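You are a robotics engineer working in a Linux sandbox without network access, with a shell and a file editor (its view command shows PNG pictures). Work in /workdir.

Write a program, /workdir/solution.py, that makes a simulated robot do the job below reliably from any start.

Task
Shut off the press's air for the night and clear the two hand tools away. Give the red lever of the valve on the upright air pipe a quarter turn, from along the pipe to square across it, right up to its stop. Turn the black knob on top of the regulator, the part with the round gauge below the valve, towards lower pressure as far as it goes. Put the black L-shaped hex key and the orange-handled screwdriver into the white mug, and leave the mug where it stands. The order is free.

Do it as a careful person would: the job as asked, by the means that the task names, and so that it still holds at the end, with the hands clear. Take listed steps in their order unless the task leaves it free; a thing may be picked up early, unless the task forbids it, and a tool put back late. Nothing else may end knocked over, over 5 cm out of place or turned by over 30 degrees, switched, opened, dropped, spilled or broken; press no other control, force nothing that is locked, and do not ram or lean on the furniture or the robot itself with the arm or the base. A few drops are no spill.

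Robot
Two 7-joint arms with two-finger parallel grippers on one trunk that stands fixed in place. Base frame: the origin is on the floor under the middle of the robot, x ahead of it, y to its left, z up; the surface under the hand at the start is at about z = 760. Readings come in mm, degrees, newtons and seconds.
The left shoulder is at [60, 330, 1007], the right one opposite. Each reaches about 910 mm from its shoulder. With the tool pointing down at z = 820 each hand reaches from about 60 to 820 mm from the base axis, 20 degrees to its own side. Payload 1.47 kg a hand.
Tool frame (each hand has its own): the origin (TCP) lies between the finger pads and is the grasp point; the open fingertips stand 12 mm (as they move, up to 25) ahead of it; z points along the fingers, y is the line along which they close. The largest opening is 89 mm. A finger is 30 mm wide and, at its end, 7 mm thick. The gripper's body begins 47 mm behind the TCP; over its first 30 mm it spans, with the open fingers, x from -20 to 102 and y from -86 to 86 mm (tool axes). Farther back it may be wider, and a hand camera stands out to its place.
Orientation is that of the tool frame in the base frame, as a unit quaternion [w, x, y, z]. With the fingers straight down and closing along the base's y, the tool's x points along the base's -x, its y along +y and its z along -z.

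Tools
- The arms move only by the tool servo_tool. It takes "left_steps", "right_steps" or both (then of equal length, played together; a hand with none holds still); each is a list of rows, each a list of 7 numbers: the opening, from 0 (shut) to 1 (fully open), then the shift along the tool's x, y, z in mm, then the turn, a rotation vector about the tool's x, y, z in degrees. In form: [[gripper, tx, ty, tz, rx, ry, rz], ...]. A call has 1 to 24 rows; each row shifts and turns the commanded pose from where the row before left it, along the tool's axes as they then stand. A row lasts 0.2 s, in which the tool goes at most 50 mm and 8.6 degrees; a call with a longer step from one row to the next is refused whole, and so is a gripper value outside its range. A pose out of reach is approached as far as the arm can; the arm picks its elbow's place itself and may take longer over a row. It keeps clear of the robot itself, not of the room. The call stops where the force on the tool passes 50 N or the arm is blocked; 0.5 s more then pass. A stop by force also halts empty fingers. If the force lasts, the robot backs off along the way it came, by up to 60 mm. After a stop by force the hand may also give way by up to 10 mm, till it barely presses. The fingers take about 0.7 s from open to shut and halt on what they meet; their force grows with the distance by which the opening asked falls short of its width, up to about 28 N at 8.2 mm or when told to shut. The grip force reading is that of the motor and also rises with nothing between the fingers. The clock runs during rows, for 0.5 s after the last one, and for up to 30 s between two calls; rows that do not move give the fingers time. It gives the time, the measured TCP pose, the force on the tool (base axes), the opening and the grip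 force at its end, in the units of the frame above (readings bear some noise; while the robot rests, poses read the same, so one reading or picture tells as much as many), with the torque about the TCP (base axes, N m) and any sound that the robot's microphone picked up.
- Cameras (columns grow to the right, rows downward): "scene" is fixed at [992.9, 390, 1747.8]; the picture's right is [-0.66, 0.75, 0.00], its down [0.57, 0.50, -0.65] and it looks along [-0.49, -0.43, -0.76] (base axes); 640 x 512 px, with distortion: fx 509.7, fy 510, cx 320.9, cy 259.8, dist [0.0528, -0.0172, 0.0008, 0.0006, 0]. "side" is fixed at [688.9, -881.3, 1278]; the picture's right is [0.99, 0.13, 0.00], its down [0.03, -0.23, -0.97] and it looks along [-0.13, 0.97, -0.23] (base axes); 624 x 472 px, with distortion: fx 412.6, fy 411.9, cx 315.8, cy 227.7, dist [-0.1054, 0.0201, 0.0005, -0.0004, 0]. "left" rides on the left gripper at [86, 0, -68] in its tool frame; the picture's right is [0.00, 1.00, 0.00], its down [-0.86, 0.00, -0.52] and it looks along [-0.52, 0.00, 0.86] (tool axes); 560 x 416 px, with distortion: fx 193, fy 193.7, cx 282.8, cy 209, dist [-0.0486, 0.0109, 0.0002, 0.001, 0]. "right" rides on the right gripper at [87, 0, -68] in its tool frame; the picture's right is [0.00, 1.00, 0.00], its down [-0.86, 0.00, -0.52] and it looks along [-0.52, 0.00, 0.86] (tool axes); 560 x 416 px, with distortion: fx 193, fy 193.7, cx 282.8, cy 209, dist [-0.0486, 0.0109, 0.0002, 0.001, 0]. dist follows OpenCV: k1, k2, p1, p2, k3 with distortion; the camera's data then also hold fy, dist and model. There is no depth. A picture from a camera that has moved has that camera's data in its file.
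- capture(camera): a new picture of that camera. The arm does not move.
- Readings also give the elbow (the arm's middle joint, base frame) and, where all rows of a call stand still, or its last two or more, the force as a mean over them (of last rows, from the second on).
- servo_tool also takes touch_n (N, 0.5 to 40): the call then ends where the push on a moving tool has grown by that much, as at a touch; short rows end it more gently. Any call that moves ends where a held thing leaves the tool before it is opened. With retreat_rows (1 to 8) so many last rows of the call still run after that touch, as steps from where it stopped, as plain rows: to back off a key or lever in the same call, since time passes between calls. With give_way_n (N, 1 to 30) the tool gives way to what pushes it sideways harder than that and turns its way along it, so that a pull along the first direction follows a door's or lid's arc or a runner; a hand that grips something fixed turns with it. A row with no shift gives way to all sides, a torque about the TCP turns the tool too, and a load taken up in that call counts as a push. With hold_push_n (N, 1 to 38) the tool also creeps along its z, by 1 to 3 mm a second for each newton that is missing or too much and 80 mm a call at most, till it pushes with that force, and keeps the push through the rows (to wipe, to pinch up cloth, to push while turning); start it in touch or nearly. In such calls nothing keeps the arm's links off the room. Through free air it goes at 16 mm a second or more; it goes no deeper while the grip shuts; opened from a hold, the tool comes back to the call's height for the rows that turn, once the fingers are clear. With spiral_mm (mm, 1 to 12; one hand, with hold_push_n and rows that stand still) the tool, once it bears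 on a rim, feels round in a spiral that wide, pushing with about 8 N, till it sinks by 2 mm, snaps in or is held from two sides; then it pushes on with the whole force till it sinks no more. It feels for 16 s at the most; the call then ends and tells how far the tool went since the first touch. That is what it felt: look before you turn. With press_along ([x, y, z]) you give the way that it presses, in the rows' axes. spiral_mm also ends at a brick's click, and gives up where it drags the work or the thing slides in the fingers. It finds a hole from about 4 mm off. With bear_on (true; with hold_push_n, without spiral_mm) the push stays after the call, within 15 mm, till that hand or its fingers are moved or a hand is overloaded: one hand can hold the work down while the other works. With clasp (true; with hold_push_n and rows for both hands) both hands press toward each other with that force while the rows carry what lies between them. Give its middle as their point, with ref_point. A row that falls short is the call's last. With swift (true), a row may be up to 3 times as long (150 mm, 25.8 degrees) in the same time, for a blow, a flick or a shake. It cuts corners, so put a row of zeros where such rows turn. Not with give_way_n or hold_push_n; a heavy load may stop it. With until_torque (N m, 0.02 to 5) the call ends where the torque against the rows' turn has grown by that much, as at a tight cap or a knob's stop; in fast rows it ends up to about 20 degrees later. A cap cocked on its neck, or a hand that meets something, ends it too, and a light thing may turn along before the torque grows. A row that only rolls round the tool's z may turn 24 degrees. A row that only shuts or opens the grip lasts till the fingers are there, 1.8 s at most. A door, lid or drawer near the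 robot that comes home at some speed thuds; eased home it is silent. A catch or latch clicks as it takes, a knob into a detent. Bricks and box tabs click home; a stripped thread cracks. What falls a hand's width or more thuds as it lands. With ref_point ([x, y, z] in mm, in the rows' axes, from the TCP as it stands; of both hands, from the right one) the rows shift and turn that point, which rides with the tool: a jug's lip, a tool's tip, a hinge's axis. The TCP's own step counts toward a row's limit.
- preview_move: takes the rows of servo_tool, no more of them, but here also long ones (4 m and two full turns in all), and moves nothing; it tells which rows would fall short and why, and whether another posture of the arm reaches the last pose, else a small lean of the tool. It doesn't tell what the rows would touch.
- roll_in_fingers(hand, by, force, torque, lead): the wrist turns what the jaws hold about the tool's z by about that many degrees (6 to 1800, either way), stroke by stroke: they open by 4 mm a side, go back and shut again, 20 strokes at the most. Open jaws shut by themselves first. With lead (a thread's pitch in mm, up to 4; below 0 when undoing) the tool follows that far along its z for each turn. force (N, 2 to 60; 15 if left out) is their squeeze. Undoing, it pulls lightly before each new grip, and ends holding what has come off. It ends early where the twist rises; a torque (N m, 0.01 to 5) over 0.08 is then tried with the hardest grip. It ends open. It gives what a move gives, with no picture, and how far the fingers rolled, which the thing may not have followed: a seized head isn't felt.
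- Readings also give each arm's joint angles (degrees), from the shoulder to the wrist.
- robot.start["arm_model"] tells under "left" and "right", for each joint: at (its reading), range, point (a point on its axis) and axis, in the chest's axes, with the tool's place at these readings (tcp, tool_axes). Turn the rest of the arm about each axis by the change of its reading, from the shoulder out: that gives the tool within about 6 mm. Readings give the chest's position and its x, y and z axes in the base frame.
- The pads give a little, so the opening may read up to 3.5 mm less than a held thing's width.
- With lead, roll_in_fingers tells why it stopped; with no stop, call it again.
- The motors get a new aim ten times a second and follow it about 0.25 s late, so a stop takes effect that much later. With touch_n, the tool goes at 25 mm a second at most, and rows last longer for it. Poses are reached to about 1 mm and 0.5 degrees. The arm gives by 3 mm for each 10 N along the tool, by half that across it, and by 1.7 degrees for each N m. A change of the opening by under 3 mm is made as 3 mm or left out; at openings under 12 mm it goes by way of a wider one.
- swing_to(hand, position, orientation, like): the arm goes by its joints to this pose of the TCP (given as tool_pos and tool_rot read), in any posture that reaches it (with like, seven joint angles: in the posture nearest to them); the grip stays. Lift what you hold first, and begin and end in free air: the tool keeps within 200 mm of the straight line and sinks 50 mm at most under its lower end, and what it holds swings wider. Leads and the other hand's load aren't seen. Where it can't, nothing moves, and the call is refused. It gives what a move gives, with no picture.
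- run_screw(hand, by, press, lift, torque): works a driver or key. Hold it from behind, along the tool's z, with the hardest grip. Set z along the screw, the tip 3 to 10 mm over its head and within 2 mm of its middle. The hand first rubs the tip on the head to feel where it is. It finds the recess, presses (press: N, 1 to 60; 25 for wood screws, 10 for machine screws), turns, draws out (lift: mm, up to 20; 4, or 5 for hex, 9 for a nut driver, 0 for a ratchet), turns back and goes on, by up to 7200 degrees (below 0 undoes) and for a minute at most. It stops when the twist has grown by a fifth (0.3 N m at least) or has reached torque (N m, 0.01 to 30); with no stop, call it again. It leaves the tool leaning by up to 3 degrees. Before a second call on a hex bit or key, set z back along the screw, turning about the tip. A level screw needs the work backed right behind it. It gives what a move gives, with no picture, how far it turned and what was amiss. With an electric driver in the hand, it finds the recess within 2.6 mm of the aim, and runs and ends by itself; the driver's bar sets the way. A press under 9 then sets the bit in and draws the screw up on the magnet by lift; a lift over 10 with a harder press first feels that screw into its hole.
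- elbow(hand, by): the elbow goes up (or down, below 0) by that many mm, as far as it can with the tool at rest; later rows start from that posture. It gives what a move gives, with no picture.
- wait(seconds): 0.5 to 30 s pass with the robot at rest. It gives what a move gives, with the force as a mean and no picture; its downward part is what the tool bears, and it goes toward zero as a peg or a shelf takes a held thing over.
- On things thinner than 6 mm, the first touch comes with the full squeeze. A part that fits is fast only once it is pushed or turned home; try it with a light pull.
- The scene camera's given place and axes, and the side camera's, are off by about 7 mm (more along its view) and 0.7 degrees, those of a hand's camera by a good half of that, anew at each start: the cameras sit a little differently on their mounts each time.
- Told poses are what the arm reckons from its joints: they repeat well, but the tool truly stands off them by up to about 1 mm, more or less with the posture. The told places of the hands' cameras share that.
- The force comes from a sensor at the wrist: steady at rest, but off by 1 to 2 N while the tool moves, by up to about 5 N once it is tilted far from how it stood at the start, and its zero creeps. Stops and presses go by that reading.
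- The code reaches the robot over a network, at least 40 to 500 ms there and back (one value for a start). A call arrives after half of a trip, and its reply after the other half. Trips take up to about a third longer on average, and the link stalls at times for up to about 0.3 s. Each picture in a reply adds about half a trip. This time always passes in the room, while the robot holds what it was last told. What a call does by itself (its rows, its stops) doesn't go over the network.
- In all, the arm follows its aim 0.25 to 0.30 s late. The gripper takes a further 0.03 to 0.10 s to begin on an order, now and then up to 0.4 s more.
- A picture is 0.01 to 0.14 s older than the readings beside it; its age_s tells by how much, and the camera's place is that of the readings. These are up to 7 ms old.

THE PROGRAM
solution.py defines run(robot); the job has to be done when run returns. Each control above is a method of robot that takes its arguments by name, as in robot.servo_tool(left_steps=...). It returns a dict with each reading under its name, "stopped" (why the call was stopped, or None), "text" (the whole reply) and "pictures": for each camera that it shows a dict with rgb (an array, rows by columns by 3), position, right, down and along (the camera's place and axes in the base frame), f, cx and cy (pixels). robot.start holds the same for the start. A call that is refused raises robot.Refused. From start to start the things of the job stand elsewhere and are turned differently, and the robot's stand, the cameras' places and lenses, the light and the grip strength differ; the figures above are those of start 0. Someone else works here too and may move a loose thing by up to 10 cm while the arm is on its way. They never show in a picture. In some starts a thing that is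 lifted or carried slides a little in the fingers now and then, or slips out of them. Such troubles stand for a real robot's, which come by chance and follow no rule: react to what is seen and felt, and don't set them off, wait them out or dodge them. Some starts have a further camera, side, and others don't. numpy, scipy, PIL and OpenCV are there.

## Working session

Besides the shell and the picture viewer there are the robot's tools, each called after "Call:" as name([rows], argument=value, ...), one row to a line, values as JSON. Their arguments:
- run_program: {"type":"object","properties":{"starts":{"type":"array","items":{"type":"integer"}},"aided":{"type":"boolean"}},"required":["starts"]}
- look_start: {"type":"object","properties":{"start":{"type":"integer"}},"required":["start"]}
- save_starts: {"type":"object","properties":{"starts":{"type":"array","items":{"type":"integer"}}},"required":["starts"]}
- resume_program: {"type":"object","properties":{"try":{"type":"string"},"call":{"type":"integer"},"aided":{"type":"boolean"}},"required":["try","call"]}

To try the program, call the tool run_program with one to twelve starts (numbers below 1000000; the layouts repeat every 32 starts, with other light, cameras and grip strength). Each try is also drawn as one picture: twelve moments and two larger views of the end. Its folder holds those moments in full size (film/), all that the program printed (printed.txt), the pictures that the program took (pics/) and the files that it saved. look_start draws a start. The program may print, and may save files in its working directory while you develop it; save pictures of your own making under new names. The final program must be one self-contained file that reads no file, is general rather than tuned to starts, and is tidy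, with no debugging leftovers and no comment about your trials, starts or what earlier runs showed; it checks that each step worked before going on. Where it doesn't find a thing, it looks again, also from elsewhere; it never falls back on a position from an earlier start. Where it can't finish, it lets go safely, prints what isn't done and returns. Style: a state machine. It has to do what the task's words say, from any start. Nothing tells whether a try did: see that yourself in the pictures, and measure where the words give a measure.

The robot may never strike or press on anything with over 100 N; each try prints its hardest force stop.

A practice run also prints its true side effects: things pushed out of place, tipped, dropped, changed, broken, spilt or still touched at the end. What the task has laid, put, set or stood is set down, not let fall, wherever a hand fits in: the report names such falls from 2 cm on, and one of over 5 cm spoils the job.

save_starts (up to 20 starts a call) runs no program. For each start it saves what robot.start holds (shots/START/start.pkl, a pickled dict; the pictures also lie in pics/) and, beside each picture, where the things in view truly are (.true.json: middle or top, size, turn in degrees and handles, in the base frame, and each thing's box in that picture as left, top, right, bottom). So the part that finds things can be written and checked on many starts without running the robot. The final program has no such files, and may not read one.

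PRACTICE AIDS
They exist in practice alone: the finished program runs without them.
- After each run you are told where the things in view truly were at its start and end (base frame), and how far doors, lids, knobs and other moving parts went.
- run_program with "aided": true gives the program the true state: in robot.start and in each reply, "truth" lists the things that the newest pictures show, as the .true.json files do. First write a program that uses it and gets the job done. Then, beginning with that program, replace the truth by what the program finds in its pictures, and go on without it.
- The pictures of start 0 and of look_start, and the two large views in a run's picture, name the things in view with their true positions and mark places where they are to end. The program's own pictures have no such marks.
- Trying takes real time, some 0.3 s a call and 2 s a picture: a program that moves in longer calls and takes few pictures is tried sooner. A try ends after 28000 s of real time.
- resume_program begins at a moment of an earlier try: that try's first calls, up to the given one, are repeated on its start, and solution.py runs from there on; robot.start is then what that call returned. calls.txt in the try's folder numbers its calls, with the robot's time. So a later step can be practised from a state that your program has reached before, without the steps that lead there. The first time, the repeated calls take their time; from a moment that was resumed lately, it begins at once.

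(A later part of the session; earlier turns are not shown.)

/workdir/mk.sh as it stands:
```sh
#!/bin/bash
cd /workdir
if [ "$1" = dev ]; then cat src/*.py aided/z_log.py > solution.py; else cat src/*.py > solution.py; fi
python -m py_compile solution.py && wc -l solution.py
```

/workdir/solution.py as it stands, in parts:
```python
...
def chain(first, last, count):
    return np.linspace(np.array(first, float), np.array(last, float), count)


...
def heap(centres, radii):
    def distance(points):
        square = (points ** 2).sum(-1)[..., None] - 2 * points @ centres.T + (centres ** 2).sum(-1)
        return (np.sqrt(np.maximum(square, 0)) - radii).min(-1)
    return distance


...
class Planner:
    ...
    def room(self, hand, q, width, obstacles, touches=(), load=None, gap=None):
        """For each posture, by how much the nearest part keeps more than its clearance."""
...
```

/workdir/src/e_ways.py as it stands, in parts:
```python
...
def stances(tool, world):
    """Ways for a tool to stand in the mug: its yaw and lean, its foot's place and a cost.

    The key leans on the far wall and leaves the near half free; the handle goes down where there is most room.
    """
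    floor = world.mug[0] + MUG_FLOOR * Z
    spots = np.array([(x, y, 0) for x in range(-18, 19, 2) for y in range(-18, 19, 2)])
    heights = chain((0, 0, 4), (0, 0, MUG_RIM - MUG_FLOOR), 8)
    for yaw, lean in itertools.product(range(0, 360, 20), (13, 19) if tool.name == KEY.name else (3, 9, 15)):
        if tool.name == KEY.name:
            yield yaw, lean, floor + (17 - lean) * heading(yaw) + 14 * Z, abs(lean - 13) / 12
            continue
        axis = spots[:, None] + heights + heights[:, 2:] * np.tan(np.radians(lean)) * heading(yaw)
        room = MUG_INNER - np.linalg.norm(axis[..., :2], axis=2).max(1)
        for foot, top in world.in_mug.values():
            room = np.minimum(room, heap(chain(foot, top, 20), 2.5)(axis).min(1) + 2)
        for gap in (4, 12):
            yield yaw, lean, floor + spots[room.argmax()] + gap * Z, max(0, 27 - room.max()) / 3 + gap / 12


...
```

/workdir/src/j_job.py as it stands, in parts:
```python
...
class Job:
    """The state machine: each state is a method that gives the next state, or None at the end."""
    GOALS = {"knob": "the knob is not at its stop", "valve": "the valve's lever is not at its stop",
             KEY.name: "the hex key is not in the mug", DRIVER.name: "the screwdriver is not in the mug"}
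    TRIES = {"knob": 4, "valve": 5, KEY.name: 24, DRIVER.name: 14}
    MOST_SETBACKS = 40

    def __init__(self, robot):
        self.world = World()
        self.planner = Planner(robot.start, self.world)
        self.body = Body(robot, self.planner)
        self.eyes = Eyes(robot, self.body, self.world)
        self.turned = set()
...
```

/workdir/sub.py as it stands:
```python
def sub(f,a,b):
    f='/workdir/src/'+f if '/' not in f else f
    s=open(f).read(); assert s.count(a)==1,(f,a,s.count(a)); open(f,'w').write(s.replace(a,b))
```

```bash
cd /workdir; cat src/h_find.py src/i_eyes.py; cat aided/z_log.py; cat dev/brief.sh
```

```text
# ---------------------------------------------------------------- finding things

NEARBY = 150.0           # how far from its last place a thing is looked for first


def states_at(points, *turns, back=0.0):
    """States for every point with every yaw, pitch and roll; the points lie that far along the thing's x."""
    angles = np.tile(list(itertools.product(*turns)), (len(points), 1))
    points = np.repeat(points, np.prod([len(values) for values in turns]), axis=0)
    return np.hstack([points - back * heading(angles[:, 0]), angles])


def in_the_open(view, fitting, points):
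    """Whether points on the bench lie clear of the press and the rods, and are seen from high enough."""
    x, y, _ = np.moveaxis(into(fitting, points), -1, 0)
    rays = unit(view.eye - points)
    free = ((x < -85) | (y > -300)) & (rays[..., 2] > 0.5)
    for name, distance in fixed_equipment(fitting):
        if name == "rods":
            free &= distance(points + 20 * rays) > 0
    return free


def bench_grid(view, fitting, step, last):
    """A table of points on the bench top, and which of them are in the open, near a last state if one is given."""
    x, y = np.mgrid[BENCH_FRONT - 45:120:step, -620:BENCH_SIDE + 37:step]
    points = out_of(fitting, np.stack([x, y, np.full(x.shape, BENCH)], -1))
    free = (x > BENCH_FRONT + 5) & (y < BENCH_SIDE - 5) & in_the_open(view, fitting, points)
    return points, free if last is None else free & (span(points, last) < NEARBY)


def dark_spots(view, fitting, last, height, width, count=1200):
    """The points at that height over the bench where a dark bar of that width is likeliest to lie."""
    step = min(width / 3, 5)
    points, free = bench_grid(view, fitting, step, last)
    points = points + height * Z
    colours, shown = view.colours_at(points)
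    tone = ndimage.gaussian_filter(colours @ (2, 0, -1), 0.2 * width / step)
    depth = (ndimage.grey_closing(tone, int(1.3 * width / step) * 2 + 1) - tone) * (free & shown)
    depth *= (depth >= ndimage.maximum_filter(depth, (3, 1))) | (depth >= ndimage.maximum_filter(depth, (1, 3)))
    order = np.argsort(-depth, axis=None)[:count]
    return points.reshape(-1, 3)[order[depth.ravel()[order] > 0.2]]


def find_key(view, fitting, last=None):
    spots = dark_spots(view, fitting, last, KEY.height, 6)
    states = states_at(spots, range(0, 360, 8), (0,) if last is None else (0, 11), (0, 180), back=20)
    return search(view, KEY_OUTLINE, states, (3, 3, 0, 4, 0, 0), last)


def key_slope(view, key, driver):
    """The key's slope; it is propped if it crosses the screwdriver's bright shaft and hides it there."""
    along_key, along_driver = crossing(key, driver)
    if not (-36 < along_key < 10 and -100 < along_driver < -4 and abs(key[1][:, 0] @ driver[1][:, 0]) < 0.9):
        return 0.0
    x, y = np.mgrid[-9:9.1:0.5, -10:10.1:0.5]
    patch = out_of(key, along_key * X) + x[..., None] * key[1][:, 0] + y[..., None] * driver[1][:, 0]
    blue = np.exp(view.colours_at(patch)[0][..., 2])
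    on_key, beside = (blue[:, lanes].mean(1) for lanes in (np.abs(y[0]) <= 1.5, np.abs(y[0]) >= 6))
    row = beside.argmax()
    hidden = on_key[row] - on_key.min() < 0.77 * (beside[row] - on_key.min())
    return propped_slope(driver, along_key, along_driver) if hidden and beside[row] > 1.6 * beside.min() else 0.0


def find_driver(view, fitting, last=None):
    spots = dark_spots(view, fitting, last, DRIVER.height, 30)
    states = states_at(spots, range(0, 360, 4), [DRIVER.droop], [0], back=56)
    shafts = states[:, :3] - 55 * heading(states[:, 3])
    return search(view, DRIVER_OUTLINE, states[in_the_open(view, fitting, shafts)], (4, 4, 0, 3, 0, 0), last)


def find_mug(view, fitting, last=None):
    points, free = bench_grid(view, fitting, 4, last)
    colours, shown = view.colours_at(points + (MUG_RIM - BENCH) * Z)
    pale = shown & (colours[..., 2] > np.maximum(colours[..., 0] - 0.25, np.percentile(view.image[..., 2], 55)))
    free &= ndimage.uniform_filter(pale.astype(float), 21) > 0.2
    return search(view, MUG_OUTLINE, states_at(points[free] - BENCH * Z, [0], [0], [0]), (3, 3, 0, 0, 0, 0), last)


def find_fitting(view):
    """Try every distance and yaw towards each red patch of the picture."""
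    yaws, pitches = np.radians(np.mgrid[-90:110:0.25, -35:50:0.25])
    rays = np.stack([np.cos(yaws), np.sin(yaws), -np.tan(pitches)], -1)
    colours, shown = view.colours_at(view.eye + 500 * rays)
    redness = (colours[..., 0] - colours[..., 1:].max(-1) - np.abs(colours[..., 1] - colours[..., 2])) * shown
    patches, count = ndimage.label(redness > 0.45)
    places = []
    for patch in range(1, count + 1):
        ray = rays[patches == patch]
        along = np.arange(120, 1100, 8.0)[:, None] * ray.mean(0) + view.eye
        if len(ray) > 12:
            places += list(along[np.abs(along[:, 2] - PIVOT[2] - np.mean(SLEEVE)) < 30] * (1, 1, 0))
    states = states_at(np.reshape(places, (-1, 3)), range(-70, 91, 5), [0], [0], back=PIVOT[0])
    return search(view, fitting_outline(0), states, (5, 5, 0, 4, 0, 0))


def find_pointer(view, outline, fitting, pivot):
    """The angle of the lever or the needle from straight up towards the fitting's y, or None."""
    points = out_of(fitting, pivot + np.array(list(itertools.product([0], (-2, 0, 2), (-2, 0, 2)))))
    states = states_at(points, [bearing(fitting[1][:, 0])], [0], range(-180, 180, 3))
    state, score = search(view, outline, states, (1, 1, 1, 0, 0, 3), keep=2)
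    return -state[5] if score > 0.55 else None


def find_handle(view, mug):
    states = states_at(mug[None], range(0, 360, 3), [0], [0])
    return states[match([view], HANDLE_OUTLINE, states, 3, 0.25).argmax(), 3]


def orange_in_mug(view, mug):
    """From above: the share of the mug's mouth in which the screwdriver's orange shows."""
    x, y = np.mgrid[-32:33, -32:33]
    colours, shown = view.colours_at(mug + np.stack([x, y, np.full(x.shape, MUG_RIM)], -1))
    return np.mean((shown & (colours[..., 0] - colours[..., 2] > 0.6))[np.hypot(x, y) < MUG_INNER - 3])


def streak_in_mug(view, mug):
    """From above: the bearing of the darkest narrow streak across the mug's inner wall, and how dark it is."""
    yaws = np.arange(0, 360, 2)
    points = heading(yaws)[:, None] * np.arange(26, 32)[:, None] + mug + MUG_RIM * Z
    green = view.colours_at(points)[0][..., 1]
    depth = np.median(ndimage.grey_closing(green, (17, 1), mode="wrap") - green, axis=1)
    return yaws[depth.argmax()], depth.max()


def bared_bench(before, now, mug):
    """The share of the mug's place that has turned from white to the colour of wood between two fixed views."""
    x, y = np.mgrid[-64:65:2, -64:65:2]
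    points = mug + (BENCH + MUG_RIM) / 2 * Z + np.stack([x, y], -1) @ now.R[:, :2].T
    warmer = (now.colours_at(points)[0] - before.colours_at(points)[0]) @ (1, 0, -1)
    return np.mean(warmer[np.hypot(x, y) <= 64] > 0.3)


# ---------------------------------------------------------------- looking

PIPE_SPOTS = ((850, 100), (800, 430), (850, -200), (950, 0), (950, 350), (750, -400))
BENCH_SPOTS = ((-520, -130), (-300, -200), (-300, 0), (-560, -340), (-560, 50), (-150, -120), (-430, -380))
CLOSE_BY, FROM_AFAR = (240, 300, 370), (370, 330, 410)
FINDERS = {"mug": find_mug, DRIVER.name: find_driver, KEY.name: find_key}
LEAST_MATCH = {"fitting": 0.5, "mug": 0.4, DRIVER.name: 0.55, KEY.name: 0.48}
DOUBT = 0.12             # a match that is this near to the least one is worth another look


class Eyes:
    """Looks with the hands' cameras and keeps the world up to date."""

    def __init__(self, robot, body, world):
        self.robot, self.body, self.world = robot, body, world
        self.of_fingers = {hand: [View(robot.start["pictures"][hand], body.pose(hand))] for hand in HANDS}
        self.of_fitting = []
        self.of_scene = View(robot.start["pictures"]["scene"])
        self.offsets = {}
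        self.last_states = {}
        self.shifts = itertools.cycle(((0, 0), (50, 60), (-40, -60), (60, -40), (-40, 50)))

    def capture(self, camera):
        return self.robot.capture(camera=camera)["pictures"][camera]

    def view(self, hand):
        """A new picture with open fingers; the first few of each hand also tell how its camera is mounted."""
        self.body.grip(hand, WIDEST)
        view = View(self.capture(hand), self.body.pose(hand))
        if len(self.of_fingers[hand]) < 5:
            self.of_fingers[hand].append(view)
            self.offsets[hand] = camera_offset(self.of_fingers[hand])
        for each in self.of_fingers[hand] + [view]:
            each.mount(self.offsets[hand])
        return view

    def look(self, target, distances, downs, yaws):
        """Take a camera to where it sees the target and give its picture, or None if neither gets there."""
        route = self.body.best_route(look_work(np.array(target, float), distances, downs, yaws))
        if route is None:
            return None
        self.body.begin(route, WIDEST)
        return self.view(route.hand)

    def look_down(self, target, distances, fan=30):
        yaws = bearing(self.world.fitting[1][:, 0]) + np.arange(-fan, fan + 1, 15)
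        return self.look(target, distances, (90, 80, 68), yaws)

    def locate_fitting(self):
        """Look along the back of the bench for the red lever, then make sure of it from close by."""
        world = self.world
        for x, y in PIPE_SPOTS:
            view = self.look((x, y, 930), (520, 580, 640), (26, 34), bearing((x, y / 2)) + np.arange(-20, 21, 10))
            for close in (False, True):
                state, score = find_fitting(view) if view else (None, 0.0)
                world.fitting = standing(*state[[0, 1, 3]]) if score > LEAST_MATCH["fitting"] else None
                if world.fitting is None:
                    break
                if close:
                    self.note_fitting(view)
                    return True
                view = self.look(out_of(world.fitting, (-20, -45, 1020)), (300, 260, 340), (22, 30),
                                 state[3] + np.arange(-20, 21, 10))
        return False

    def note_fitting(self, view):
        """Fit the fitting and the bench's edge to all the pictures that were taken before the lever was moved."""
        if self.world.lever < 3 and len(self.of_fitting) < 6:
            self.of_fitting.append(view)
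            self.refit(self.of_fitting, fitting_outline(0, BENCH_EDGE), (3, 3, 0, 3, 0, 0))

    def refit(self, views, outline, spread):
        place, R = self.world.fitting
        state, _ = refine(views, outline, np.array([*place, bearing(R[:, 0]), 0, 0]), spread)
        self.world.fitting = standing(*state[[0, 1, 3]])

    def see_lever(self, hand):
        """The lever's angle, or None if it can't be made out."""
        view = self.view(hand)
        self.note_fitting(view)
        return find_pointer(view, LEVER_OUTLINE, self.world.fitting, PIVOT)

    def see_regulator(self, hand):
        """Place the fitting by this close look alone; gives the angle of the gauge's needle, or None."""
        view = self.view(hand)
        self.note_fitting(view)
        self.refit([view], fitting_outline(self.world.lever), (3, 3, 0, 0, 0, 0))
        return find_pointer(view, NEEDLE_OUTLINE, self.world.fitting, DIAL)

    def note(self, name, view, state):
        """Enter a thing in the world."""
        world = self.world
        if name == "mug":
            world.mug = standing(*state[:2], find_handle(view, state[:3]))
        elif name == DRIVER.name:
            world.on_bench[name] = DRIVER_OUTLINE.pose(state)
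        else:
            driver = world.on_bench.get(DRIVER.name)
            state[4] = key_slope(view, KEY_OUTLINE.pose(state), driver) if driver else 0.0
            state, _ = refine([view], KEY_OUTLINE, state, (2, 2, 0, 2, 0, 0))
            world.on_bench[name] = KEY_OUTLINE.pose(state)
        self.last_states[name] = state

    def confirm(self, name, view):
        """Find a thing again near its last place, where a weaker match will do; tells whether it was found."""
        last = self.last_states[name]
        state, score = FINDERS[name](view, self.world.fitting, last)
        unmoved = span(state, last) < 8 and abs(wrap(state[3] - last[3])) < 6
        found = score > LEAST_MATCH[name] - DOUBT * unmoved
        if found:
            self.note(name, view, state)
        return found

    def seek(self, name, views, spots):
        """Find a thing in these pictures, adding more from above it or the spots till it is sure; tells if it was."""
        least, finds, doubted = LEAST_MATCH[name], [], []
        while True:
            finds += [(*FINDERS[name](view, self.world.fitting), view) for view in views[len(finds):]]
            state, score, best_view = max(finds, key=lambda find: find[1], default=(None, 0.0, None))
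            if abs(score - least) < DOUBT and all(span(state, place) > 40 for place in doubted):
                doubted.append(state)
                view = self.look_down((*state[:2], BENCH), CLOSE_BY)
            elif score < least + DOUBT and spots:
                view = self.look_down(*spots.pop(0))
            else:
                break
            if view:
                views.append(view)
                self.note_fitting(view)
        if score > least:
            self.note(name, best_view, state)
        return score > least

    def look_into_mug(self):
        """Note where the mug stands and what is in it; gives the picture, or None if the mug is not where it was."""
        world = self.world
        for _ in range(3):
            place = world.mug[0]
            view = self.look_down(place + MUG_RIM * Z, (260, 300, 350), fan=90)
            if not view or not self.confirm("mug", view):
                return None
            if np.linalg.norm(world.mug[0] - place) < 12:
                break
        if orange_in_mug(view, world.mug[0]) > 0.05:
            world.in_mug[DRIVER.name] = (np.zeros(3), (MUG_RIM - MUG_FLOOR) * Z)
        else:
            world.in_mug.clear()
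            yaw, depth = streak_in_mug(view, world.mug[0])
            if depth > 0.17:
                world.in_mug[KEY.name] = (4 * heading(yaw), 33 * heading(yaw) + (MUG_RIM - MUG_FLOOR) * Z)
        return view

    def mug_has_moved(self):
        """Whether the fixed camera now shows bare bench where it showed the mug."""
        view = View(self.capture("scene"))
        moved = bared_bench(self.of_scene, view, self.world.mug[0]) > 0.12
        if moved:
            self.of_scene = view
        return moved

    def survey(self):
        """Find the mug and the tools that are not in it, first where they were last, then from ever other spots."""
        world, shift = self.world, next(self.shifts)
        spots = [((*self.last_states[name][:2], BENCH), CLOSE_BY) for name in (KEY.name, DRIVER.name)
                 if name in self.last_states and name not in world.in_mug]
        spots += [(out_of(world.fitting, (*np.add(spot, shift), BENCH)), FROM_AFAR) for spot in BENCH_SPOTS]
        views = []
        view = world.mug and self.look_into_mug()
        view = view or self.seek("mug", views, spots) and self.look_into_mug()
        if view:
            views.append(view)
        else:
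            world.mug, world.in_mug = None, {}
        for name in (DRIVER.name, KEY.name):
            if name in world.in_mug or not self.seek(name, views, spots):
                world.on_bench.pop(name, None)


# ---------------------------------------------------------------- development log (not in the final program)
import pickle, time as _time
np.set_printoptions(suppress=True)


def _true_states(T):
    out = {}
    if 'hex key' in T:
        k = T['hex key']; off = np.array(k['centre']) - k['handles'][0]; side = heading(k['yaw'] + 90)
        fl = off @ side < 0; c = np.array(k['centre']) - 15.3 * side * (-1 if fl else 1)
        sl = np.degrees(np.arcsin(np.clip((k['foot_top_z'][1] - k['foot_top_z'][0] - 5) / 95, 0, 1)))
        out[KEY.name] = (c[0], c[1], k['yaw'], sl)
    if 'cross screwdriver' in T:
        d = T['cross screwdriver']; out[DRIVER.name] = (d['centre'][0], d['centre'][1], d['yaw'] + 180, -4.2)
    if 'mug' in T:
        m = T['mug']; out['mug'] = (*(np.array(m['centre']) - 18.5 * heading(m['yaw']))[:2], m['yaw'], 0)
    if 'red air valve' in T:
        v = T['red air valve']; ax = -unit(v['axis']); p = np.array(v['pivot']) + 29 * ax
        out['fitting'] = (p[0], p[1], bearing(ax), 0)
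    return out


class _Spy:
    def __init__(self, robot):
        self.robot, self.start, self.Refused = robot, robot.start, robot.Refused
        self.T = {t['name']: t for t in robot.start.get('truth', [])}
        self.seen, self.n, self.last, self.tag, self.calls = {}, 0, robot.start, 'start', 0
        self.watch(robot.start)

    def watch(self, r):
        for t in r.get('truth', []):
            self.T[t['name']] = t
            if t['name'] in ('hex key', 'cross screwdriver', 'mug') and np.abs(np.array(t['centre']) - self.seen.get(t['name'], np.zeros(3))).max() > 3:
                self.seen[t['name']] = np.array(t['centre']); print('        true', t['name'], t['centre'], t['yaw'], t['tilt'])

    def __getattr__(self, name):
        def call(**k):
            try:
                r = getattr(self.robot, name)(**k)
            except self.Refused as e:
                print('     REFUSED', name, str(e)[:200]); raise
            self.calls += 1
            if name == 'capture':
                self.n += 1
                rd = {a: v for a, v in self.last.items() if a not in ('pictures', 'text', 'truth')}
                self.watch(r)
                pickle.dump((r['pictures'][k['camera']], rd, dict(self.T), [t['name'] for t in r.get('truth', [])]), open(f'{self.n:02d}_{self.tag}.pkl', 'wb'))
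                print(f'   picture {self.n:02d}', k['camera'])
                return r
            if r['stopped'] and 'passed its limit' in r['stopped']:
                h = k.get('hand') or ('left' if 'left_steps' in k else 'right')
                print('     FORCE', name, h, self.last[h + '_joint angles'], '->', r[h + '_joint angles'], 'like', np.round(k.get('like', 0), 1).tolist(), r[h + '_width'], r[h + '_tool_pos'], r[h + '_ft_force'], r[h + '_torque'], r['stopped'][:90], r.get('sound'))
            self.last = r
            if name == 'servo_tool':
                h = 'left' if 'left_steps' in k else 'right'
                if r['stopped'] or self.tag in ('stow', 'fetch', 'prop', 'recover', 'push_lever') or self.tag == 'turn_knob' and 'until_torque' in k:
                    print(f"     #{self.calls} t={r['time_s']:.0f} {h[0]} n{len(k[h + '_steps'])}", r[h + '_tool_pos'], 'F', r[h + '_ft_force'], 'w', r[h + '_width'], (r[h + '_torque'], round(k.get('until_torque', 0), 2)) if self.tag == 'turn_knob' else '', (r['stopped'] or '')[:75], r.get('sound') or '')
            elif r['stopped']:
                print('     STOPPED', name, r['stopped'])
            self.watch(r)
            return r
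        return call


def run(robot):
    spy = _Spy(robot)
    job = Job(spy)
    began = _time.process_time()

    def err(name, pose):
        t = _true_states(spy.T).get(name)
        mine = np.array([*pose[0][:2], bearing(pose[1][:, 0]), slope(pose)])
        return f'{mine.round(1)}' + ('' if t is None else f' err {np.r_[mine[:2] - t[:2], wrap(mine[2:] - t[2:])].round(1)}')

    def spied(fn, show):
        def inner(*a, **k):
            r = fn(*a, **k); show(r, *a); return r
        inner.__name__ = fn.__name__
        return inner
    g = globals()
    for name in FINDERS:
        FINDERS[name] = spied(FINDERS[name], lambda r, *a, name=name: print(f'   find {name} {r[1]:.2f}', None if r[0] is None else r[0][[0, 1, 3]].round()))
    for name in ('find_fitting', 'find_pointer', 'orange_in_mug', 'streak_in_mug', 'camera_offset', 'bared_bench'):
        g[name] = spied(g[name], lambda r, *a, name=name: print('  ', name, [None if x is None else np.round(x, 2).tolist() for x in (r if isinstance(r, tuple) else [r])]))
    w = job.world
    job.planner.swing_path = spied(job.planner.swing_path, lambda r, *a: r or print('   NOSWING', a[0], [np.round(x, 1).tolist() for x in a[1:]]))
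    job.planner.way_out = spied(job.planner.way_out, lambda r, h, q, *a: r and print('   way out', (r[0] - job.planner.arms[h].pose(q)[0]).round()))
    job.body.hop = spied(job.body.hop, lambda r, h, q: r or print('   BADHOP', h, q.round(1).tolist(), job.body.joints(h).tolist()))
    job.eyes.note = spied(job.eyes.note, lambda r, name, *a: print('   noted', name, err(name, w.mug if name == 'mug' else w.on_bench[name])))
    job.eyes.refit = spied(job.eyes.refit, lambda r, *a: w.lever < 3 and print('   fitting', err('fitting', w.fitting)))

    def entering(fn):
        def inner():
            spy.tag = fn.__name__
            st = job.step
            more = f'{job.goal} {st.state.__name__} {st.part and st.part.name} {st.route.hand} n{len(st.route.option.poses)} cost {st.route.cost:.1f}' if fn.__name__ in ('approach', 'fetch', 'prop', 'stow', 'turn_knob', 'push_lever') else ''
            print(f"#{spy.calls} t={spy.last['time_s']:.0f} cpu={_time.process_time() - began:.0f} {fn.__name__.upper()} {more}")
            return fn()
        inner.__name__ = fn.__name__
        return inner
    for name in ('locate', 'survey', 'choose', 'approach', 'turn_knob', 'push_lever', 'fetch', 'prop', 'stow', 'recover', 'finish'):
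        setattr(job, name, entering(getattr(job, name)))
    job.run()
    print(' ' * 3000)
#!/bin/bash
for d in /workdir/runs/$1*; do echo "== $(basename $d): $(grep -c 'picture' $d/printed.txt) pictures; $(grep -E '^#.*(SLIDE|FETCH|PROP|STOW|TURN_KNOB|PUSH_LEVER|SURVEY)' $d/printed.txt | awk '{printf "%s ", $4}' | sed 's/TURN_KNOB/K/g; s/PUSH_LEVER/V/g; s/SURVEY/?/g; s/SLIDE/sl/g; s/FETCH/f/g; s/PROP/p/g; s/STOW/ST/g')"; grep -E 'Setback|REFUSED|STOPPED|FORCE|NOSWING|BADHOP|Not done|Traceback|Error|stays' $d/printed.txt | cut -c1-330 | awk '!s[$0]++' | head -8; done
```

```bash
cd /workdir; cp solution.py old/solution_run045_dev.py; python - <<'E'
from sub import sub
sub('e_ways.py', "heap(chain(foot, top, 20), 2.5)(axis).min(1) + 2)", "heap(chain(foot, top, 20), 2.5)(axis).min(1) + 9)")
sub('e_ways.py', """    The key leans on the far wall and leaves the near half free; the handle goes down where there is most room.
""", """    The key leans on the far wall and leaves the near half free. The handle goes down where there is most room,
    nearer to the key, which gives way, than to the wall.
""")
sub('j_job.py', 'TRIES = {"knob": 4,', 'TRIES = {"knob": 6,')
E
./mk.sh; awk 'length>120' solution.py; python -m pyflakes solution.py 2>&1 | head; python - <<'E'
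import ast,re
src=open('/workdir/solution.py').read()
t=ast.parse(src)
names=set()
for n in ast.walk(t):
    if isinstance(n,(ast.FunctionDef,ast.ClassDef)): names.add(n.name)
    if isinstance(n,ast.Name) and isinstance(n.ctx,ast.Store): names.add(n.id)
    if isinstance(n,ast.Attribute) and isinstance(n.ctx,ast.Store): names.add(n.attr)
    if isinstance(n,ast.arg): names.add(n.arg)
print([n for n in names if len(re.findall(r'\b'+n+r'\b',src))<2])
print(re.findall(r'open\(|pickle|truth|start \d|trial|run \d+',src))
E
grep -n "trial" solution.py; cd dev; export OMP_NUM_THREADS=1; sed -n 1,30p sim.py
```

```text
1840 solution.py
python3.13: No module named pyflakes
[]
['trial', 'trial', 'trial', 'trial', 'open(', 'open(', 'open(']
1166:    """The best state near this one, by ever closer random trials; also how well it matches."""
1169:        trials = np.vstack([state, state + rng.normal(size=(250, 6)) * spread * shrink])
1170:        scores = match(views, outline, trials, 1 + 2 * shrink)
1171:        state = trials[np.argsort(-scores)[:1 if shrink > 0.5 else 6]].mean(0)
"""Play the planner's steps without the robot: sim.py fixed|random first last"""
from lay import *
mode=sys.argv[1]; ids=range(int(sys.argv[2]),int(sys.argv[3])) if len(sys.argv)==4 else [int(a) for a in sys.argv[3:]]
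def scatter(w,rng):
    w.on_bench.clear()
    for tool in (DRIVER,KEY):
        while True:
            p=out_of(w.fitting,(rng.uniform(-600,-30),rng.uniform(-420,110),0))
            pose=lying(tool,p[0],p[1],rng.uniform(0,360),tool is KEY and rng.random()<0.3); b=load_of(tool,pose); q=into(w.fitting,b[:,:3])
            if q[:,0].min()>-625 and q[:,1].max()<145 and q[:,0].max()<20 and min((d(b[:,:3])-b[:,3]).min() for n,d in w.obstacles() if n!='bench')>8: break
        w.on_bench[tool.name]=pose
for i in ids:
    s,w0=layout(i%32)
    class R: start=s
    job=Job(R); w=job.world; w.fitting,w.mug,w.lever=w0.fitting,w0.mug,90; w.on_bench.update(w0.on_bench); job.turned={'knob','valve'}
    if mode=='random': scatter(w,np.random.default_rng(i))
    pos=lambda n: f'({w.on_bench[n][0][0]:.0f},{w.on_bench[n][0][1]:.0f})'
    line=f'{i:3d} pipe {w.fitting[0][:2].round()} mug {w.mug[0][:2].round()} k{pos(KEY.name)} d{pos(DRIVER.name)}:'; t=time.time(); n=0
    job.TRIES={KEY.name:8,DRIVER.name:5}
    while True:
        nxt=job.choose()
        if nxt==job.finish: break
        if nxt==job.survey: line+=' STUCK'; continue
        st=job.step; o=st.route.option; n+=1
        if st.state==job.stow:
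            h=heading(bearing(o.poses[4][1][:,2])); w.in_mug[st.part.name]=(4*h,33*h+88*Z); del w.on_bench[st.part.name]
            line+=f' {"FLAT" if st.part is KEY else "stow"}-{st.route.hand[0]}'
        else:
            w.on_bench[st.part.name]=o.detail
            if st.state==job.fetch: job.fetched[st.part.name]+=1
```

```bash
cd /workdir; python - <<'E'
from sub import sub
import re
p='/workdir/src/g_sight.py'; s=open(p).read()
s=s.replace('random trials','random samples').replace('trials','samples'); open(p,'w').write(s)
E
./mk.sh; awk 'length>120' solution.py; cd dev; export OMP_NUM_THREADS=1; (timeout 550 python sim.py fixed 0 16 > /tmp/s1.txt &  timeout 550 python sim.py fixed 16 32 > /tmp/s2.txt; wait); cat /tmp/s1.txt /tmp/s2.txt
```

```text
1840 solution.py
  0 pipe [850.  50.] mug [491.  46.] k(712,143) d(581,-139): prop-l stow-r stow-r n=3 23s 
  1 pipe [850.  50.] mug [395. -95.] k(567,129) d(676,-200): fs-r(568,-177) prop-r stow-r stow-r n=4 16s 
  2 pipe [900. 200.] mug [344. 158.] k(793,77) d(669,43): fh-l(703,233) prop-l stow-r stow-l n=4 24s 
  3 pipe [850.  50.] mug [435. -10.] k(651,25) d(436,-329): prop-r stow-r stow-r n=3 10s 
  4 pipe [850.  50.] mug [326. -52.] k(528,-242) d(365,-251): prop-r stow-l stow-l n=3 21s 
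  5 pipe [850.  50.] mug [ 368. -257.] k(642,-209) d(543,-183): prop-r stow-r stow-r n=3 13s 
  6 pipe [ 900. -100.] mug [425. -40.] k(689,-49) d(607,-231): prop-r stow-r stow-r n=3 8s 
  7 pipe [850.  50.] mug [358.  87.] k(623,144) d(554,-146): prop-l stow-r stow-r n=3 15s 
  8 pipe [900. 200.] mug [334. 223.] k(584,150) d(480,-130): prop-l stow-r stow-l n=3 27s 
  9 pipe [850.  50.] mug [ 303. -122.] k(493,-290) d(405,-403): prop-r stow-l stow-r n=3 8s 
 10 pipe [778. 495.] mug [320. 165.] k(661,155) d(470,186): prop-l stow-l stow-l n=3 16s 
 11 pipe [850. 250.] mug [284. 182.] k(686,-38) d(806,12): fs-l(596,165) prop-l stow-r stow-l n=4 17s 
 12 pipe [850. 250.] mug [301. 286.] k(750,51) d(449,-124): fh-l(496,105) prop-r stow-r stow-l n=4 23s 
 13 pipe [850.  50.] mug [ 321. -166.] k(667,-14) d(499,-1): prop-r stow-r stow-r n=3 19s 
 14 pipe [850.  50.] mug [459.  83.] k(620,-136) d(275,-130): prop-r stow-l stow-l n=3 20s 
 15 pipe [850. 100.] mug [248.  44.] k(766,58) d(478,-95): fh-l(512,112) prop-l stow-l stow-r n=4 24s 
 16 pipe [850. 250.] mug [321. 294.] k(687,-65) d(496,209): fs-l(530,104) fh-r(598,-1) fs-l(441,40) prop-l stow-l stow-r n=6 41s 
 17 pipe [900. 300.] mug [449. 242.] k(891,148) d(629,216): fh-l(715,110) prop-l stow-l stow-l n=4 9s 
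 18 pipe [900. 100.] mug [308.  59.] k(776,-180) d(421,-137): fh-r(521,-126) prop-r stow-r stow-l n=4 19s 
 19 pipe [850.  50.] mug [338. -30.] k(532,96) d(348,-307): prop-l stow-l stow-l n=3 11s 
 20 pipe [850. 250.] mug [413.  74.] k(355,229) d(471,-99): fs-l(527,72) prop-r stow-l stow-r n=4 20s 
 21 pipe [850.  50.] mug [ 359. -103.] k(778,21) d(531,-249): fh-r(568,-132) prop-l stow-r stow-r n=4 12s 
 22 pipe [850.  50.] mug [ 426. -153.] k(488,59) d(721,-166): fs-r(632,-231) prop-r stow-r stow-r n=4 33s 
 23 pipe [850.  50.] mug [397.  20.] k(647,168) d(748,-88): prop-l stow-r fs-r(572,-125) stow-l n=4 24s 
 24 pipe [850. 100.] mug [365. 131.] k(548,120) d(698,129): prop-l stow-l stow-l n=3 5s 
 25 pipe [900.   0.] mug [332. -65.] k(635,-75) d(816,-189): fs-r(562,-243) prop-r stow-r stow-r n=4 11s 
 26 pipe [900. 200.] mug [408. 107.] k(618,-16) d(799,7): fs-l(589,160) prop-l stow-l stow-l n=4 16s 
 27 pipe [850.   0.] mug [379.  92.] k(408,-95) d(330,-255): prop-l stow-r stow-l n=3 16s 
 28 pipe [900. 200.] mug [452.  -5.] k(794,77) d(567,-54): fh-l(583,229) prop-l stow-r stow-r n=4 28s 
 29 pipe [850.  50.] mug [284. 100.] k(490,-29) d(389,-191): prop-r stow-r stow-r n=3 25s 
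 30 pipe [850. 150.] mug [ 317. -134.] k(788,47) d(478,-9): fh-l(534,101) prop-l stow-l stow-r n=4 19s 
 31 pipe [850.  50.] mug [ 430. -269.] k(589,-309) d(723,-198): prop-r stow-r stow-r n=3 9s 
```

Call:
run_program(starts=[2048,2049,2050,2051,2052,2053,2054,2055,2056,2057,2058])

```text
start 2048: the program ran to its end; ended at 964 s after 326 calls; force stops 0; side effects: none; picture: runs/046_start2048/film.png
truly, at the start (base frame, mm): red air valve middle [821.0, 50.0, 1179.0], turned to 0.0 degrees (shut 90.0, open 0.0); pressure knob middle [850.0, -45.0, 971.0], turned to 200.0 degrees (shut 0.0, open 320.0); hex key middle [715.0, 158.0, 762.0], turned -12.0 degrees; mug middle [473.0, 50.0, 807.0], turned 166.0 degrees; cross screwdriver middle [581.0, -139.0, 775.0], turned 55.0 degrees
truly, at the end (base frame, mm): red air valve middle [821.0, 104.0, 1125.0], turned to 90.0 degrees (shut 90.0, open 0.0); pressure knob middle [850.0, -45.0, 971.0], turned to 0.0 degrees (shut 0.0, open 320.0); hex key middle [603.0, -124.0, 763.0], turned 162.0 degrees; mug middle [473.0, 50.0, 807.0], turned 166.0 degrees; cross screwdriver middle [587.0, -143.0, 775.0], turned 56.0 degrees
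truly, parts that move: red air valve turns from 90 (shut) to 0 (open) degrees: 0 at the start, 0 to 90 on the way, 90 at the end; pressure knob turns from 0 (shut) to 320 (open) degrees: 200 at the start, -0 to 200 on the way, 0 at the end; gauge needle turns from 0 (shut) to 270 (open) degrees: 1.1 at the start, 1.1 to 1.1 on the way, 1.1 at the end
Setback in 'prop': the hex key slipped out of the fingers.
Setback in 'stow': the hex key slipped out of the fingers.
Setback in 'fetch': the fingers did not close on the hex key.
Setback in 'fetch': the fingers did not close on the hex key.
Setback in 'fetch': the fingers did not close on the hex key.
Setback in 'approach': the hex key is not where it was.
Setback in 'approach': the hex key is not where it was.
Setback in 'approach': the hex key is not where it was.
Not done: the hex key is not in the mug; the screwdriver is not in the mug.

start 2049: the program ran to its end; ended at 548 s after 235 calls; force stops 0; side effects: none; picture: runs/046_start2049/film.png
truly, at the start (base frame, mm): red air valve middle [821.0, 50.0, 1179.0], turned to 0.0 degrees (shut 90.0, open 0.0); pressure knob middle [850.0, -45.0, 971.0], turned to 200.0 degrees (shut 0.0, open 320.0); hex key middle [553.0, 134.0, 762.0], turned 70.0 degrees; mug middle [379.0, -103.0, 807.0], turned -153.0 degrees; cross screwdriver middle [676.0, -200.0, 775.0], turned -40.0 degrees
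truly, at the end (base frame, mm): red air valve middle [821.0, 104.0, 1125.0], turned to 90.0 degrees (shut 90.0, open 0.0); pressure knob middle [850.0, -45.0, 971.0], turned to 0.0 degrees (shut 0.0, open 320.0); hex key middle [395.0, -117.0, 814.0], turned 132.0 degrees; mug middle [379.0, -103.0, 807.0], turned -153.0 degrees; cross screwdriver middle [394.0, -117.0, 867.0], turned -83.0 degrees
truly, parts that move: red air valve turns from 90 (shut) to 0 (open) degrees: 0 at the start, 0 to 90 on the way, 90 at the end; pressure knob turns from 0 (shut) to 320 (open) degrees: 200 at the start, -0 to 200 on the way, 0 at the end; gauge needle turns from 0 (shut) to 270 (open) degrees: 1.1 at the start, 1.1 to 1.1 on the way, 1.1 at the end
Done.

start 2050: the program ran to its end; ended at 398 s after 213 calls; force stops 0; side effects: none; picture: runs/046_start2050/film.png
truly, at the start (base frame, mm): red air valve middle [871.0, 200.0, 1179.0], turned to 0.0 degrees (shut 90.0, open 0.0); pressure knob middle [900.0, 105.0, 971.0], turned to 200.0 degrees (shut 0.0, open 320.0); hex key middle [808.0, 79.0, 762.0], turned -82.0 degrees; mug middle [353.0, 142.0, 807.0], turned -61.0 degrees; cross screwdriver middle [669.0, 43.0, 775.0], turned 17.0 degrees
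truly, at the end (base frame, mm): red air valve middle [871.0, 254.0, 1125.0], turned to 90.0 degrees (shut 90.0, open 0.0); pressure knob middle [900.0, 105.0, 971.0], turned to -0.0 degrees (shut 0.0, open 320.0); hex key middle [351.0, 137.0, 814.0], turned 105.0 degrees; mug middle [353.0, 142.0, 807.0], turned -61.0 degrees; cross screwdriver middle [344.0, 182.0, 866.0], turned 82.0 degrees
truly, parts that move: red air valve turns from 90 (shut) to 0 (open) degrees: 0 at the start, 0 to 90 on the way, 90 at the end; pressure knob turns from 0 (shut) to 320 (open) degrees: 200 at the start, -0 to 200 on the way, -0 at the end; gauge needle turns from 0 (shut) to 270 (open) degrees: 135 at the start, 1.1 to 135 on the way, 1.1 at the end
Done.

start 2051: the program ran to its end; ended at 327 s after 172 calls; force stops 0; side effects: none; picture: runs/046_start2051/film.png
truly, at the start (base frame, mm): red air valve middle [821.0, 50.0, 1179.0], turned to 0.0 degrees (shut 90.0, open 0.0); pressure knob middle [850.0, -45.0, 971.0], turned to 200.0 degrees (shut 0.0, open 320.0); hex key middle [652.0, 10.0, 762.0], turned -175.0 degrees; mug middle [448.0, 3.0, 807.0], turned 45.0 degrees; cross screwdriver middle [436.0, -329.0, 775.0], turned -87.0 degrees
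truly, at the end (base frame, mm): red air valve middle [821.0, 104.0, 1125.0], turned to 90.0 degrees (shut 90.0, open 0.0); pressure knob middle [850.0, -45.0, 971.0], turned to -0.0 degrees (shut 0.0, open 320.0); hex key middle [445.0, -33.0, 814.0], turned 145.0 degrees; mug middle [447.0, 2.0, 807.0], turned 48.0 degrees; cross screwdriver middle [451.0, -20.0, 866.0], turned -28.0 degrees
truly, parts that move: red air valve turns from 90 (shut) to 0 (open) degrees: 0 at the start, 0 to 90 on the way, 90 at the end; pressure knob turns from 0 (shut) to 320 (open) degrees: 200 at the start, -0 to 200 on the way, -0 at the end; gauge needle turns from 0 (shut) to 270 (open) degrees: 1.1 at the start, 1.1 to 1.1 on the way, 1.1 at the end
Done.

start 2052: the program ran to its end; ended at 291 s after 166 calls; force stops 0; side effects: none; picture: runs/046_start2052/film.png
truly, at the start (base frame, mm): red air valve middle [821.0, 50.0, 1179.0], turned to 0.0 degrees (shut 90.0, open 0.0); pressure knob middle [850.0, -45.0, 971.0], turned to 200.0 degrees (shut 0.0, open 320.0); hex key middle [543.0, -243.0, 762.0], turned -93.0 degrees; mug middle [324.0, -34.0, 807.0], turned 96.0 degrees; cross screwdriver middle [365.0, -251.0, 775.0], turned 54.0 degrees
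truly, at the end (base frame, mm): red air valve middle [821.0, 104.0, 1125.0], turned to 90.0 degrees (shut 90.0, open 0.0); pressure knob middle [850.0, -45.0, 971.0], turned to -0.0 degrees (shut 0.0, open 320.0); hex key middle [310.0, -61.0, 815.0], turned 86.0 degrees; mug middle [324.0, -34.0, 807.0], turned 96.0 degrees; cross screwdriver middle [340.0, -52.0, 868.0], turned -63.0 degrees
truly, parts that move: red air valve turns from 90 (shut) to 0 (open) degrees: 0 at the start, 0 to 90 on the way, 90 at the end; pressure knob turns from 0 (shut) to 320 (open) degrees: 200 at the start, -0 to 200 on the way, -0 at the end; gauge needle turns from 0 (shut) to 270 (open) degrees: 135 at the start, 1.1 to 135 on the way, 1.1 at the end
Done.

start 2053: the program ran to its end; ended at 484 s after 253 calls; force stops 0; side effects: none; picture: runs/046_start2053/film.png
truly, at the start (base frame, mm): red air valve middle [821.0, 50.0, 1179.0], turned to 0.0 degrees (shut 90.0, open 0.0); pressure knob middle [850.0, -45.0, 971.0], turned to 200.0 degrees (shut 0.0, open 320.0); hex key middle [630.0, -200.0, 762.0], turned 53.0 degrees; mug middle [353.0, -268.0, 807.0], turned -142.0 degrees; cross screwdriver middle [543.0, -183.0, 775.0], turned -94.0 degrees
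truly, at the end (base frame, mm): red air valve middle [821.0, 104.0, 1125.0], turned to 90.0 degrees (shut 90.0, open 0.0); pressure knob middle [850.0, -45.0, 971.0], turned to 0.0 degrees (shut 0.0, open 320.0); hex key middle [381.0, -273.0, 813.0], turned 156.0 degrees; mug middle [353.0, -268.0, 807.0], turned -142.0 degrees; cross screwdriver middle [350.0, -272.0, 868.0], turned -118.0 degrees
truly, parts that move: red air valve turns from 90 (shut) to 0 (open) degrees: 0 at the start, 0 to 90 on the way, 90 at the end; pressure knob turns from 0 (shut) to 320 (open) degrees: 200 at the start, -0 to 200 on the way, 0 at the end; gauge needle turns from 0 (shut) to 270 (open) degrees: 1.1 at the start, 1.1 to 1.1 on the way, 1.1 at the end
Setback in 'prop': the hex key slipped out of the fingers.
Setback in 'prop': the hex key slipped out of the fingers.
Done.

start 2054: the program ran to its end; ended at 271 s after 153 calls; force stops 0; side effects: none; picture: runs/046_start2054/film.png
truly, at the start (base frame, mm): red air valve middle [871.0, -100.0, 1179.0], turned to 0.0 degrees (shut 90.0, open 0.0); pressure knob middle [900.0, -195.0, 971.0], turned to 200.0 degrees (shut 0.0, open 320.0); hex key middle [683.0, -63.0, 762.0], turned 157.0 degrees; mug middle [422.0, -22.0, 807.0], turned 100.0 degrees; cross screwdriver middle [607.0, -231.0, 775.0], turned -149.0 degrees
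truly, at the end (base frame, mm): red air valve middle [871.0, -46.0, 1125.0], turned to 90.0 degrees (shut 90.0, open 0.0); pressure knob middle [900.0, -195.0, 971.0], turned to -0.0 degrees (shut 0.0, open 320.0); hex key middle [426.0, -40.0, 805.0], turned -73.0 degrees; mug middle [422.0, -22.0, 807.0], turned 100.0 degrees; cross screwdriver middle [421.0, -17.0, 862.0], turned 95.0 degrees
truly, parts that move: red air valve turns from 90 (shut) to 0 (open) degrees: 0 at the start, 0 to 90 on the way, 90 at the end; pressure knob turns from 0 (shut) to 320 (open) degrees: 200 at the start, -0 to 200 on the way, -0 at the end; gauge needle turns from 0 (shut) to 270 (open) degrees: 135 at the start, 1.1 to 135 on the way, 1.1 at the end
Done.

start 2055: the program ran to its end; ended at 339 s after 180 calls; force stops 0; side effects: none; picture: runs/046_start2055/film.png
truly, at the start (base frame, mm): red air valve middle [821.0, 50.0, 1179.0], turned to 0.0 degrees (shut 90.0, open 0.0); pressure knob middle [850.0, -45.0, 971.0], turned to 200.0 degrees (shut 0.0, open 320.0); hex key middle [638.0, 146.0, 762.0], turned -84.0 degrees; mug middle [355.0, 69.0, 807.0], turned -99.0 degrees; cross screwdriver middle [554.0, -146.0, 775.0], turned 37.0 degrees
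truly, at the end (base frame, mm): red air valve middle [821.0, 104.0, 1125.0], turned to 90.0 degrees (shut 90.0, open 0.0); pressure knob middle [850.0, -45.0, 971.0], turned to 0.0 degrees (shut 0.0, open 320.0); hex key middle [346.0, 95.0, 815.0], turned 21.0 degrees; mug middle [355.0, 69.0, 807.0], turned -99.0 degrees; cross screwdriver middle [338.0, 101.0, 861.0], turned 152.0 degrees
truly, parts that move: red air valve turns from 90 (shut) to 0 (open) degrees: 0 at the start, 0 to 90 on the way, 90 at the end; pressure knob turns from 0 (shut) to 320 (open) degrees: 200 at the start, -0 to 200 on the way, 0 at the end; gauge needle turns from 0 (shut) to 270 (open) degrees: 1.1 at the start, 1.1 to 1.1 on the way, 1.1 at the end
Setback in 'prop': the hex key slipped out of the fingers.
Done.

start 2056: the program ran to its end; ended at 335 s after 182 calls; force stops 0; side effects: none; picture: runs/046_start2056/film.png
truly, at the start (base frame, mm): red air valve middle [871.0, 200.0, 1179.0], turned to 0.0 degrees (shut 90.0, open 0.0); pressure knob middle [900.0, 105.0, 971.0], turned to 200.0 degrees (shut 0.0, open 320.0); hex key middle [599.0, 146.0, 762.0], turned -106.0 degrees; mug middle [336.0, 241.0, 807.0], turned 85.0 degrees; cross screwdriver middle [480.0, -130.0, 775.0], turned 41.0 degrees
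truly, at the end (base frame, mm): red air valve middle [871.0, 254.0, 1125.0], turned to 90.0 degrees (shut 90.0, open 0.0); pressure knob middle [900.0, 105.0, 971.0], turned to 0.0 degrees (shut 0.0, open 320.0); hex key middle [357.0, 233.0, 814.0], turned -120.0 degrees; mug middle [336.0, 241.0, 807.0], turned 85.0 degrees; cross screwdriver middle [333.0, 206.0, 868.0], turned -43.0 degrees
truly, parts that move: red air valve turns from 90 (shut) to 0 (open) degrees: 0 at the start, 0 to 90 on the way, 90 at the end; pressure knob turns from 0 (shut) to 320 (open) degrees: 200 at the start, -0 to 200 on the way, 0 at the end; gauge needle turns from 0 (shut) to 270 (open) degrees: 135 at the start, 1.1 to 135 on the way, 1.1 at the end
Done.

start 2057: the program ran to its end; ended at 407 s after 233 calls; force stops 0; side effects: none; picture: runs/046_start2057/film.png
truly, at the start (base frame, mm): red air valve middle [821.0, 50.0, 1179.0], turned to 0.0 degrees (shut 90.0, open 0.0); pressure knob middle [850.0, -45.0, 971.0], turned to 200.0 degrees (shut 0.0, open 320.0); hex key middle [505.0, -280.0, 762.0], turned -51.0 degrees; mug middle [301.0, -140.0, 807.0], turned -96.0 degrees; cross screwdriver middle [405.0, -403.0, 775.0], turned 91.0 degrees
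truly, at the end (base frame, mm): red air valve middle [821.0, 104.0, 1125.0], turned to 90.0 degrees (shut 90.0, open 0.0); pressure knob middle [850.0, -45.0, 971.0], turned to -0.0 degrees (shut 0.0, open 320.0); hex key middle [324.0, -118.0, 814.0], turned -145.0 degrees; mug middle [301.0, -140.0, 807.0], turned -96.0 degrees; cross screwdriver middle [294.0, -99.0, 861.0], turned 109.0 degrees
truly, parts that move: red air valve turns from 90 (shut) to 0 (open) degrees: 0 at the start, 0 to 90 on the way, 90 at the end; pressure knob turns from 0 (shut) to 320 (open) degrees: 200 at the start, -0 to 200 on the way, -0 at the end; gauge needle turns from 0 (shut) to 270 (open) degrees: 135 at the start, 1.1 to 135 on the way, 1.1 at the end
Setback in 'stow': the hex key slipped out of the fingers.
Done.

start 2058: the program ran to its end; ended at 330 s after 170 calls; force stops 0; side effects: none; picture: runs/046_start2058/film.png
truly, at the start (base frame, mm): red air valve middle [757.0, 475.0, 1179.0], turned to 0.0 degrees (shut 90.0, open 0.0); pressure knob middle [845.0, 428.0, 971.0], turned to 200.0 degrees (shut 0.0, open 320.0); hex key middle [647.0, 149.0, 762.0], turned 115.0 degrees; mug middle [316.0, 147.0, 807.0], turned -103.0 degrees; cross screwdriver middle [470.0, 186.0, 775.0], turned -53.0 degrees
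truly, at the end (base frame, mm): red air valve middle [719.0, 513.0, 1125.0], turned to 90.0 degrees (shut 90.0, open 0.0); pressure knob middle [845.0, 428.0, 971.0], turned to -0.0 degrees (shut 0.0, open 320.0); hex key middle [302.0, 164.0, 814.0], turned 17.0 degrees; mug middle [316.0, 148.0, 807.0], turned -103.0 degrees; cross screwdriver middle [316.0, 141.0, 862.0], turned -106.0 degrees
truly, parts that move: red air valve turns from 90 (shut) to 0 (open) degrees: 0 at the start, 0 to 90 on the way, 90 at the end; pressure knob turns from 0 (shut) to 320 (open) degrees: 200 at the start, -0 to 200.1 on the way, -0 at the end; gauge needle turns from 0 (shut) to 270 (open) degrees: 135 at the start, 1.1 to 135 on the way, 1.1 at the end
Done.
```

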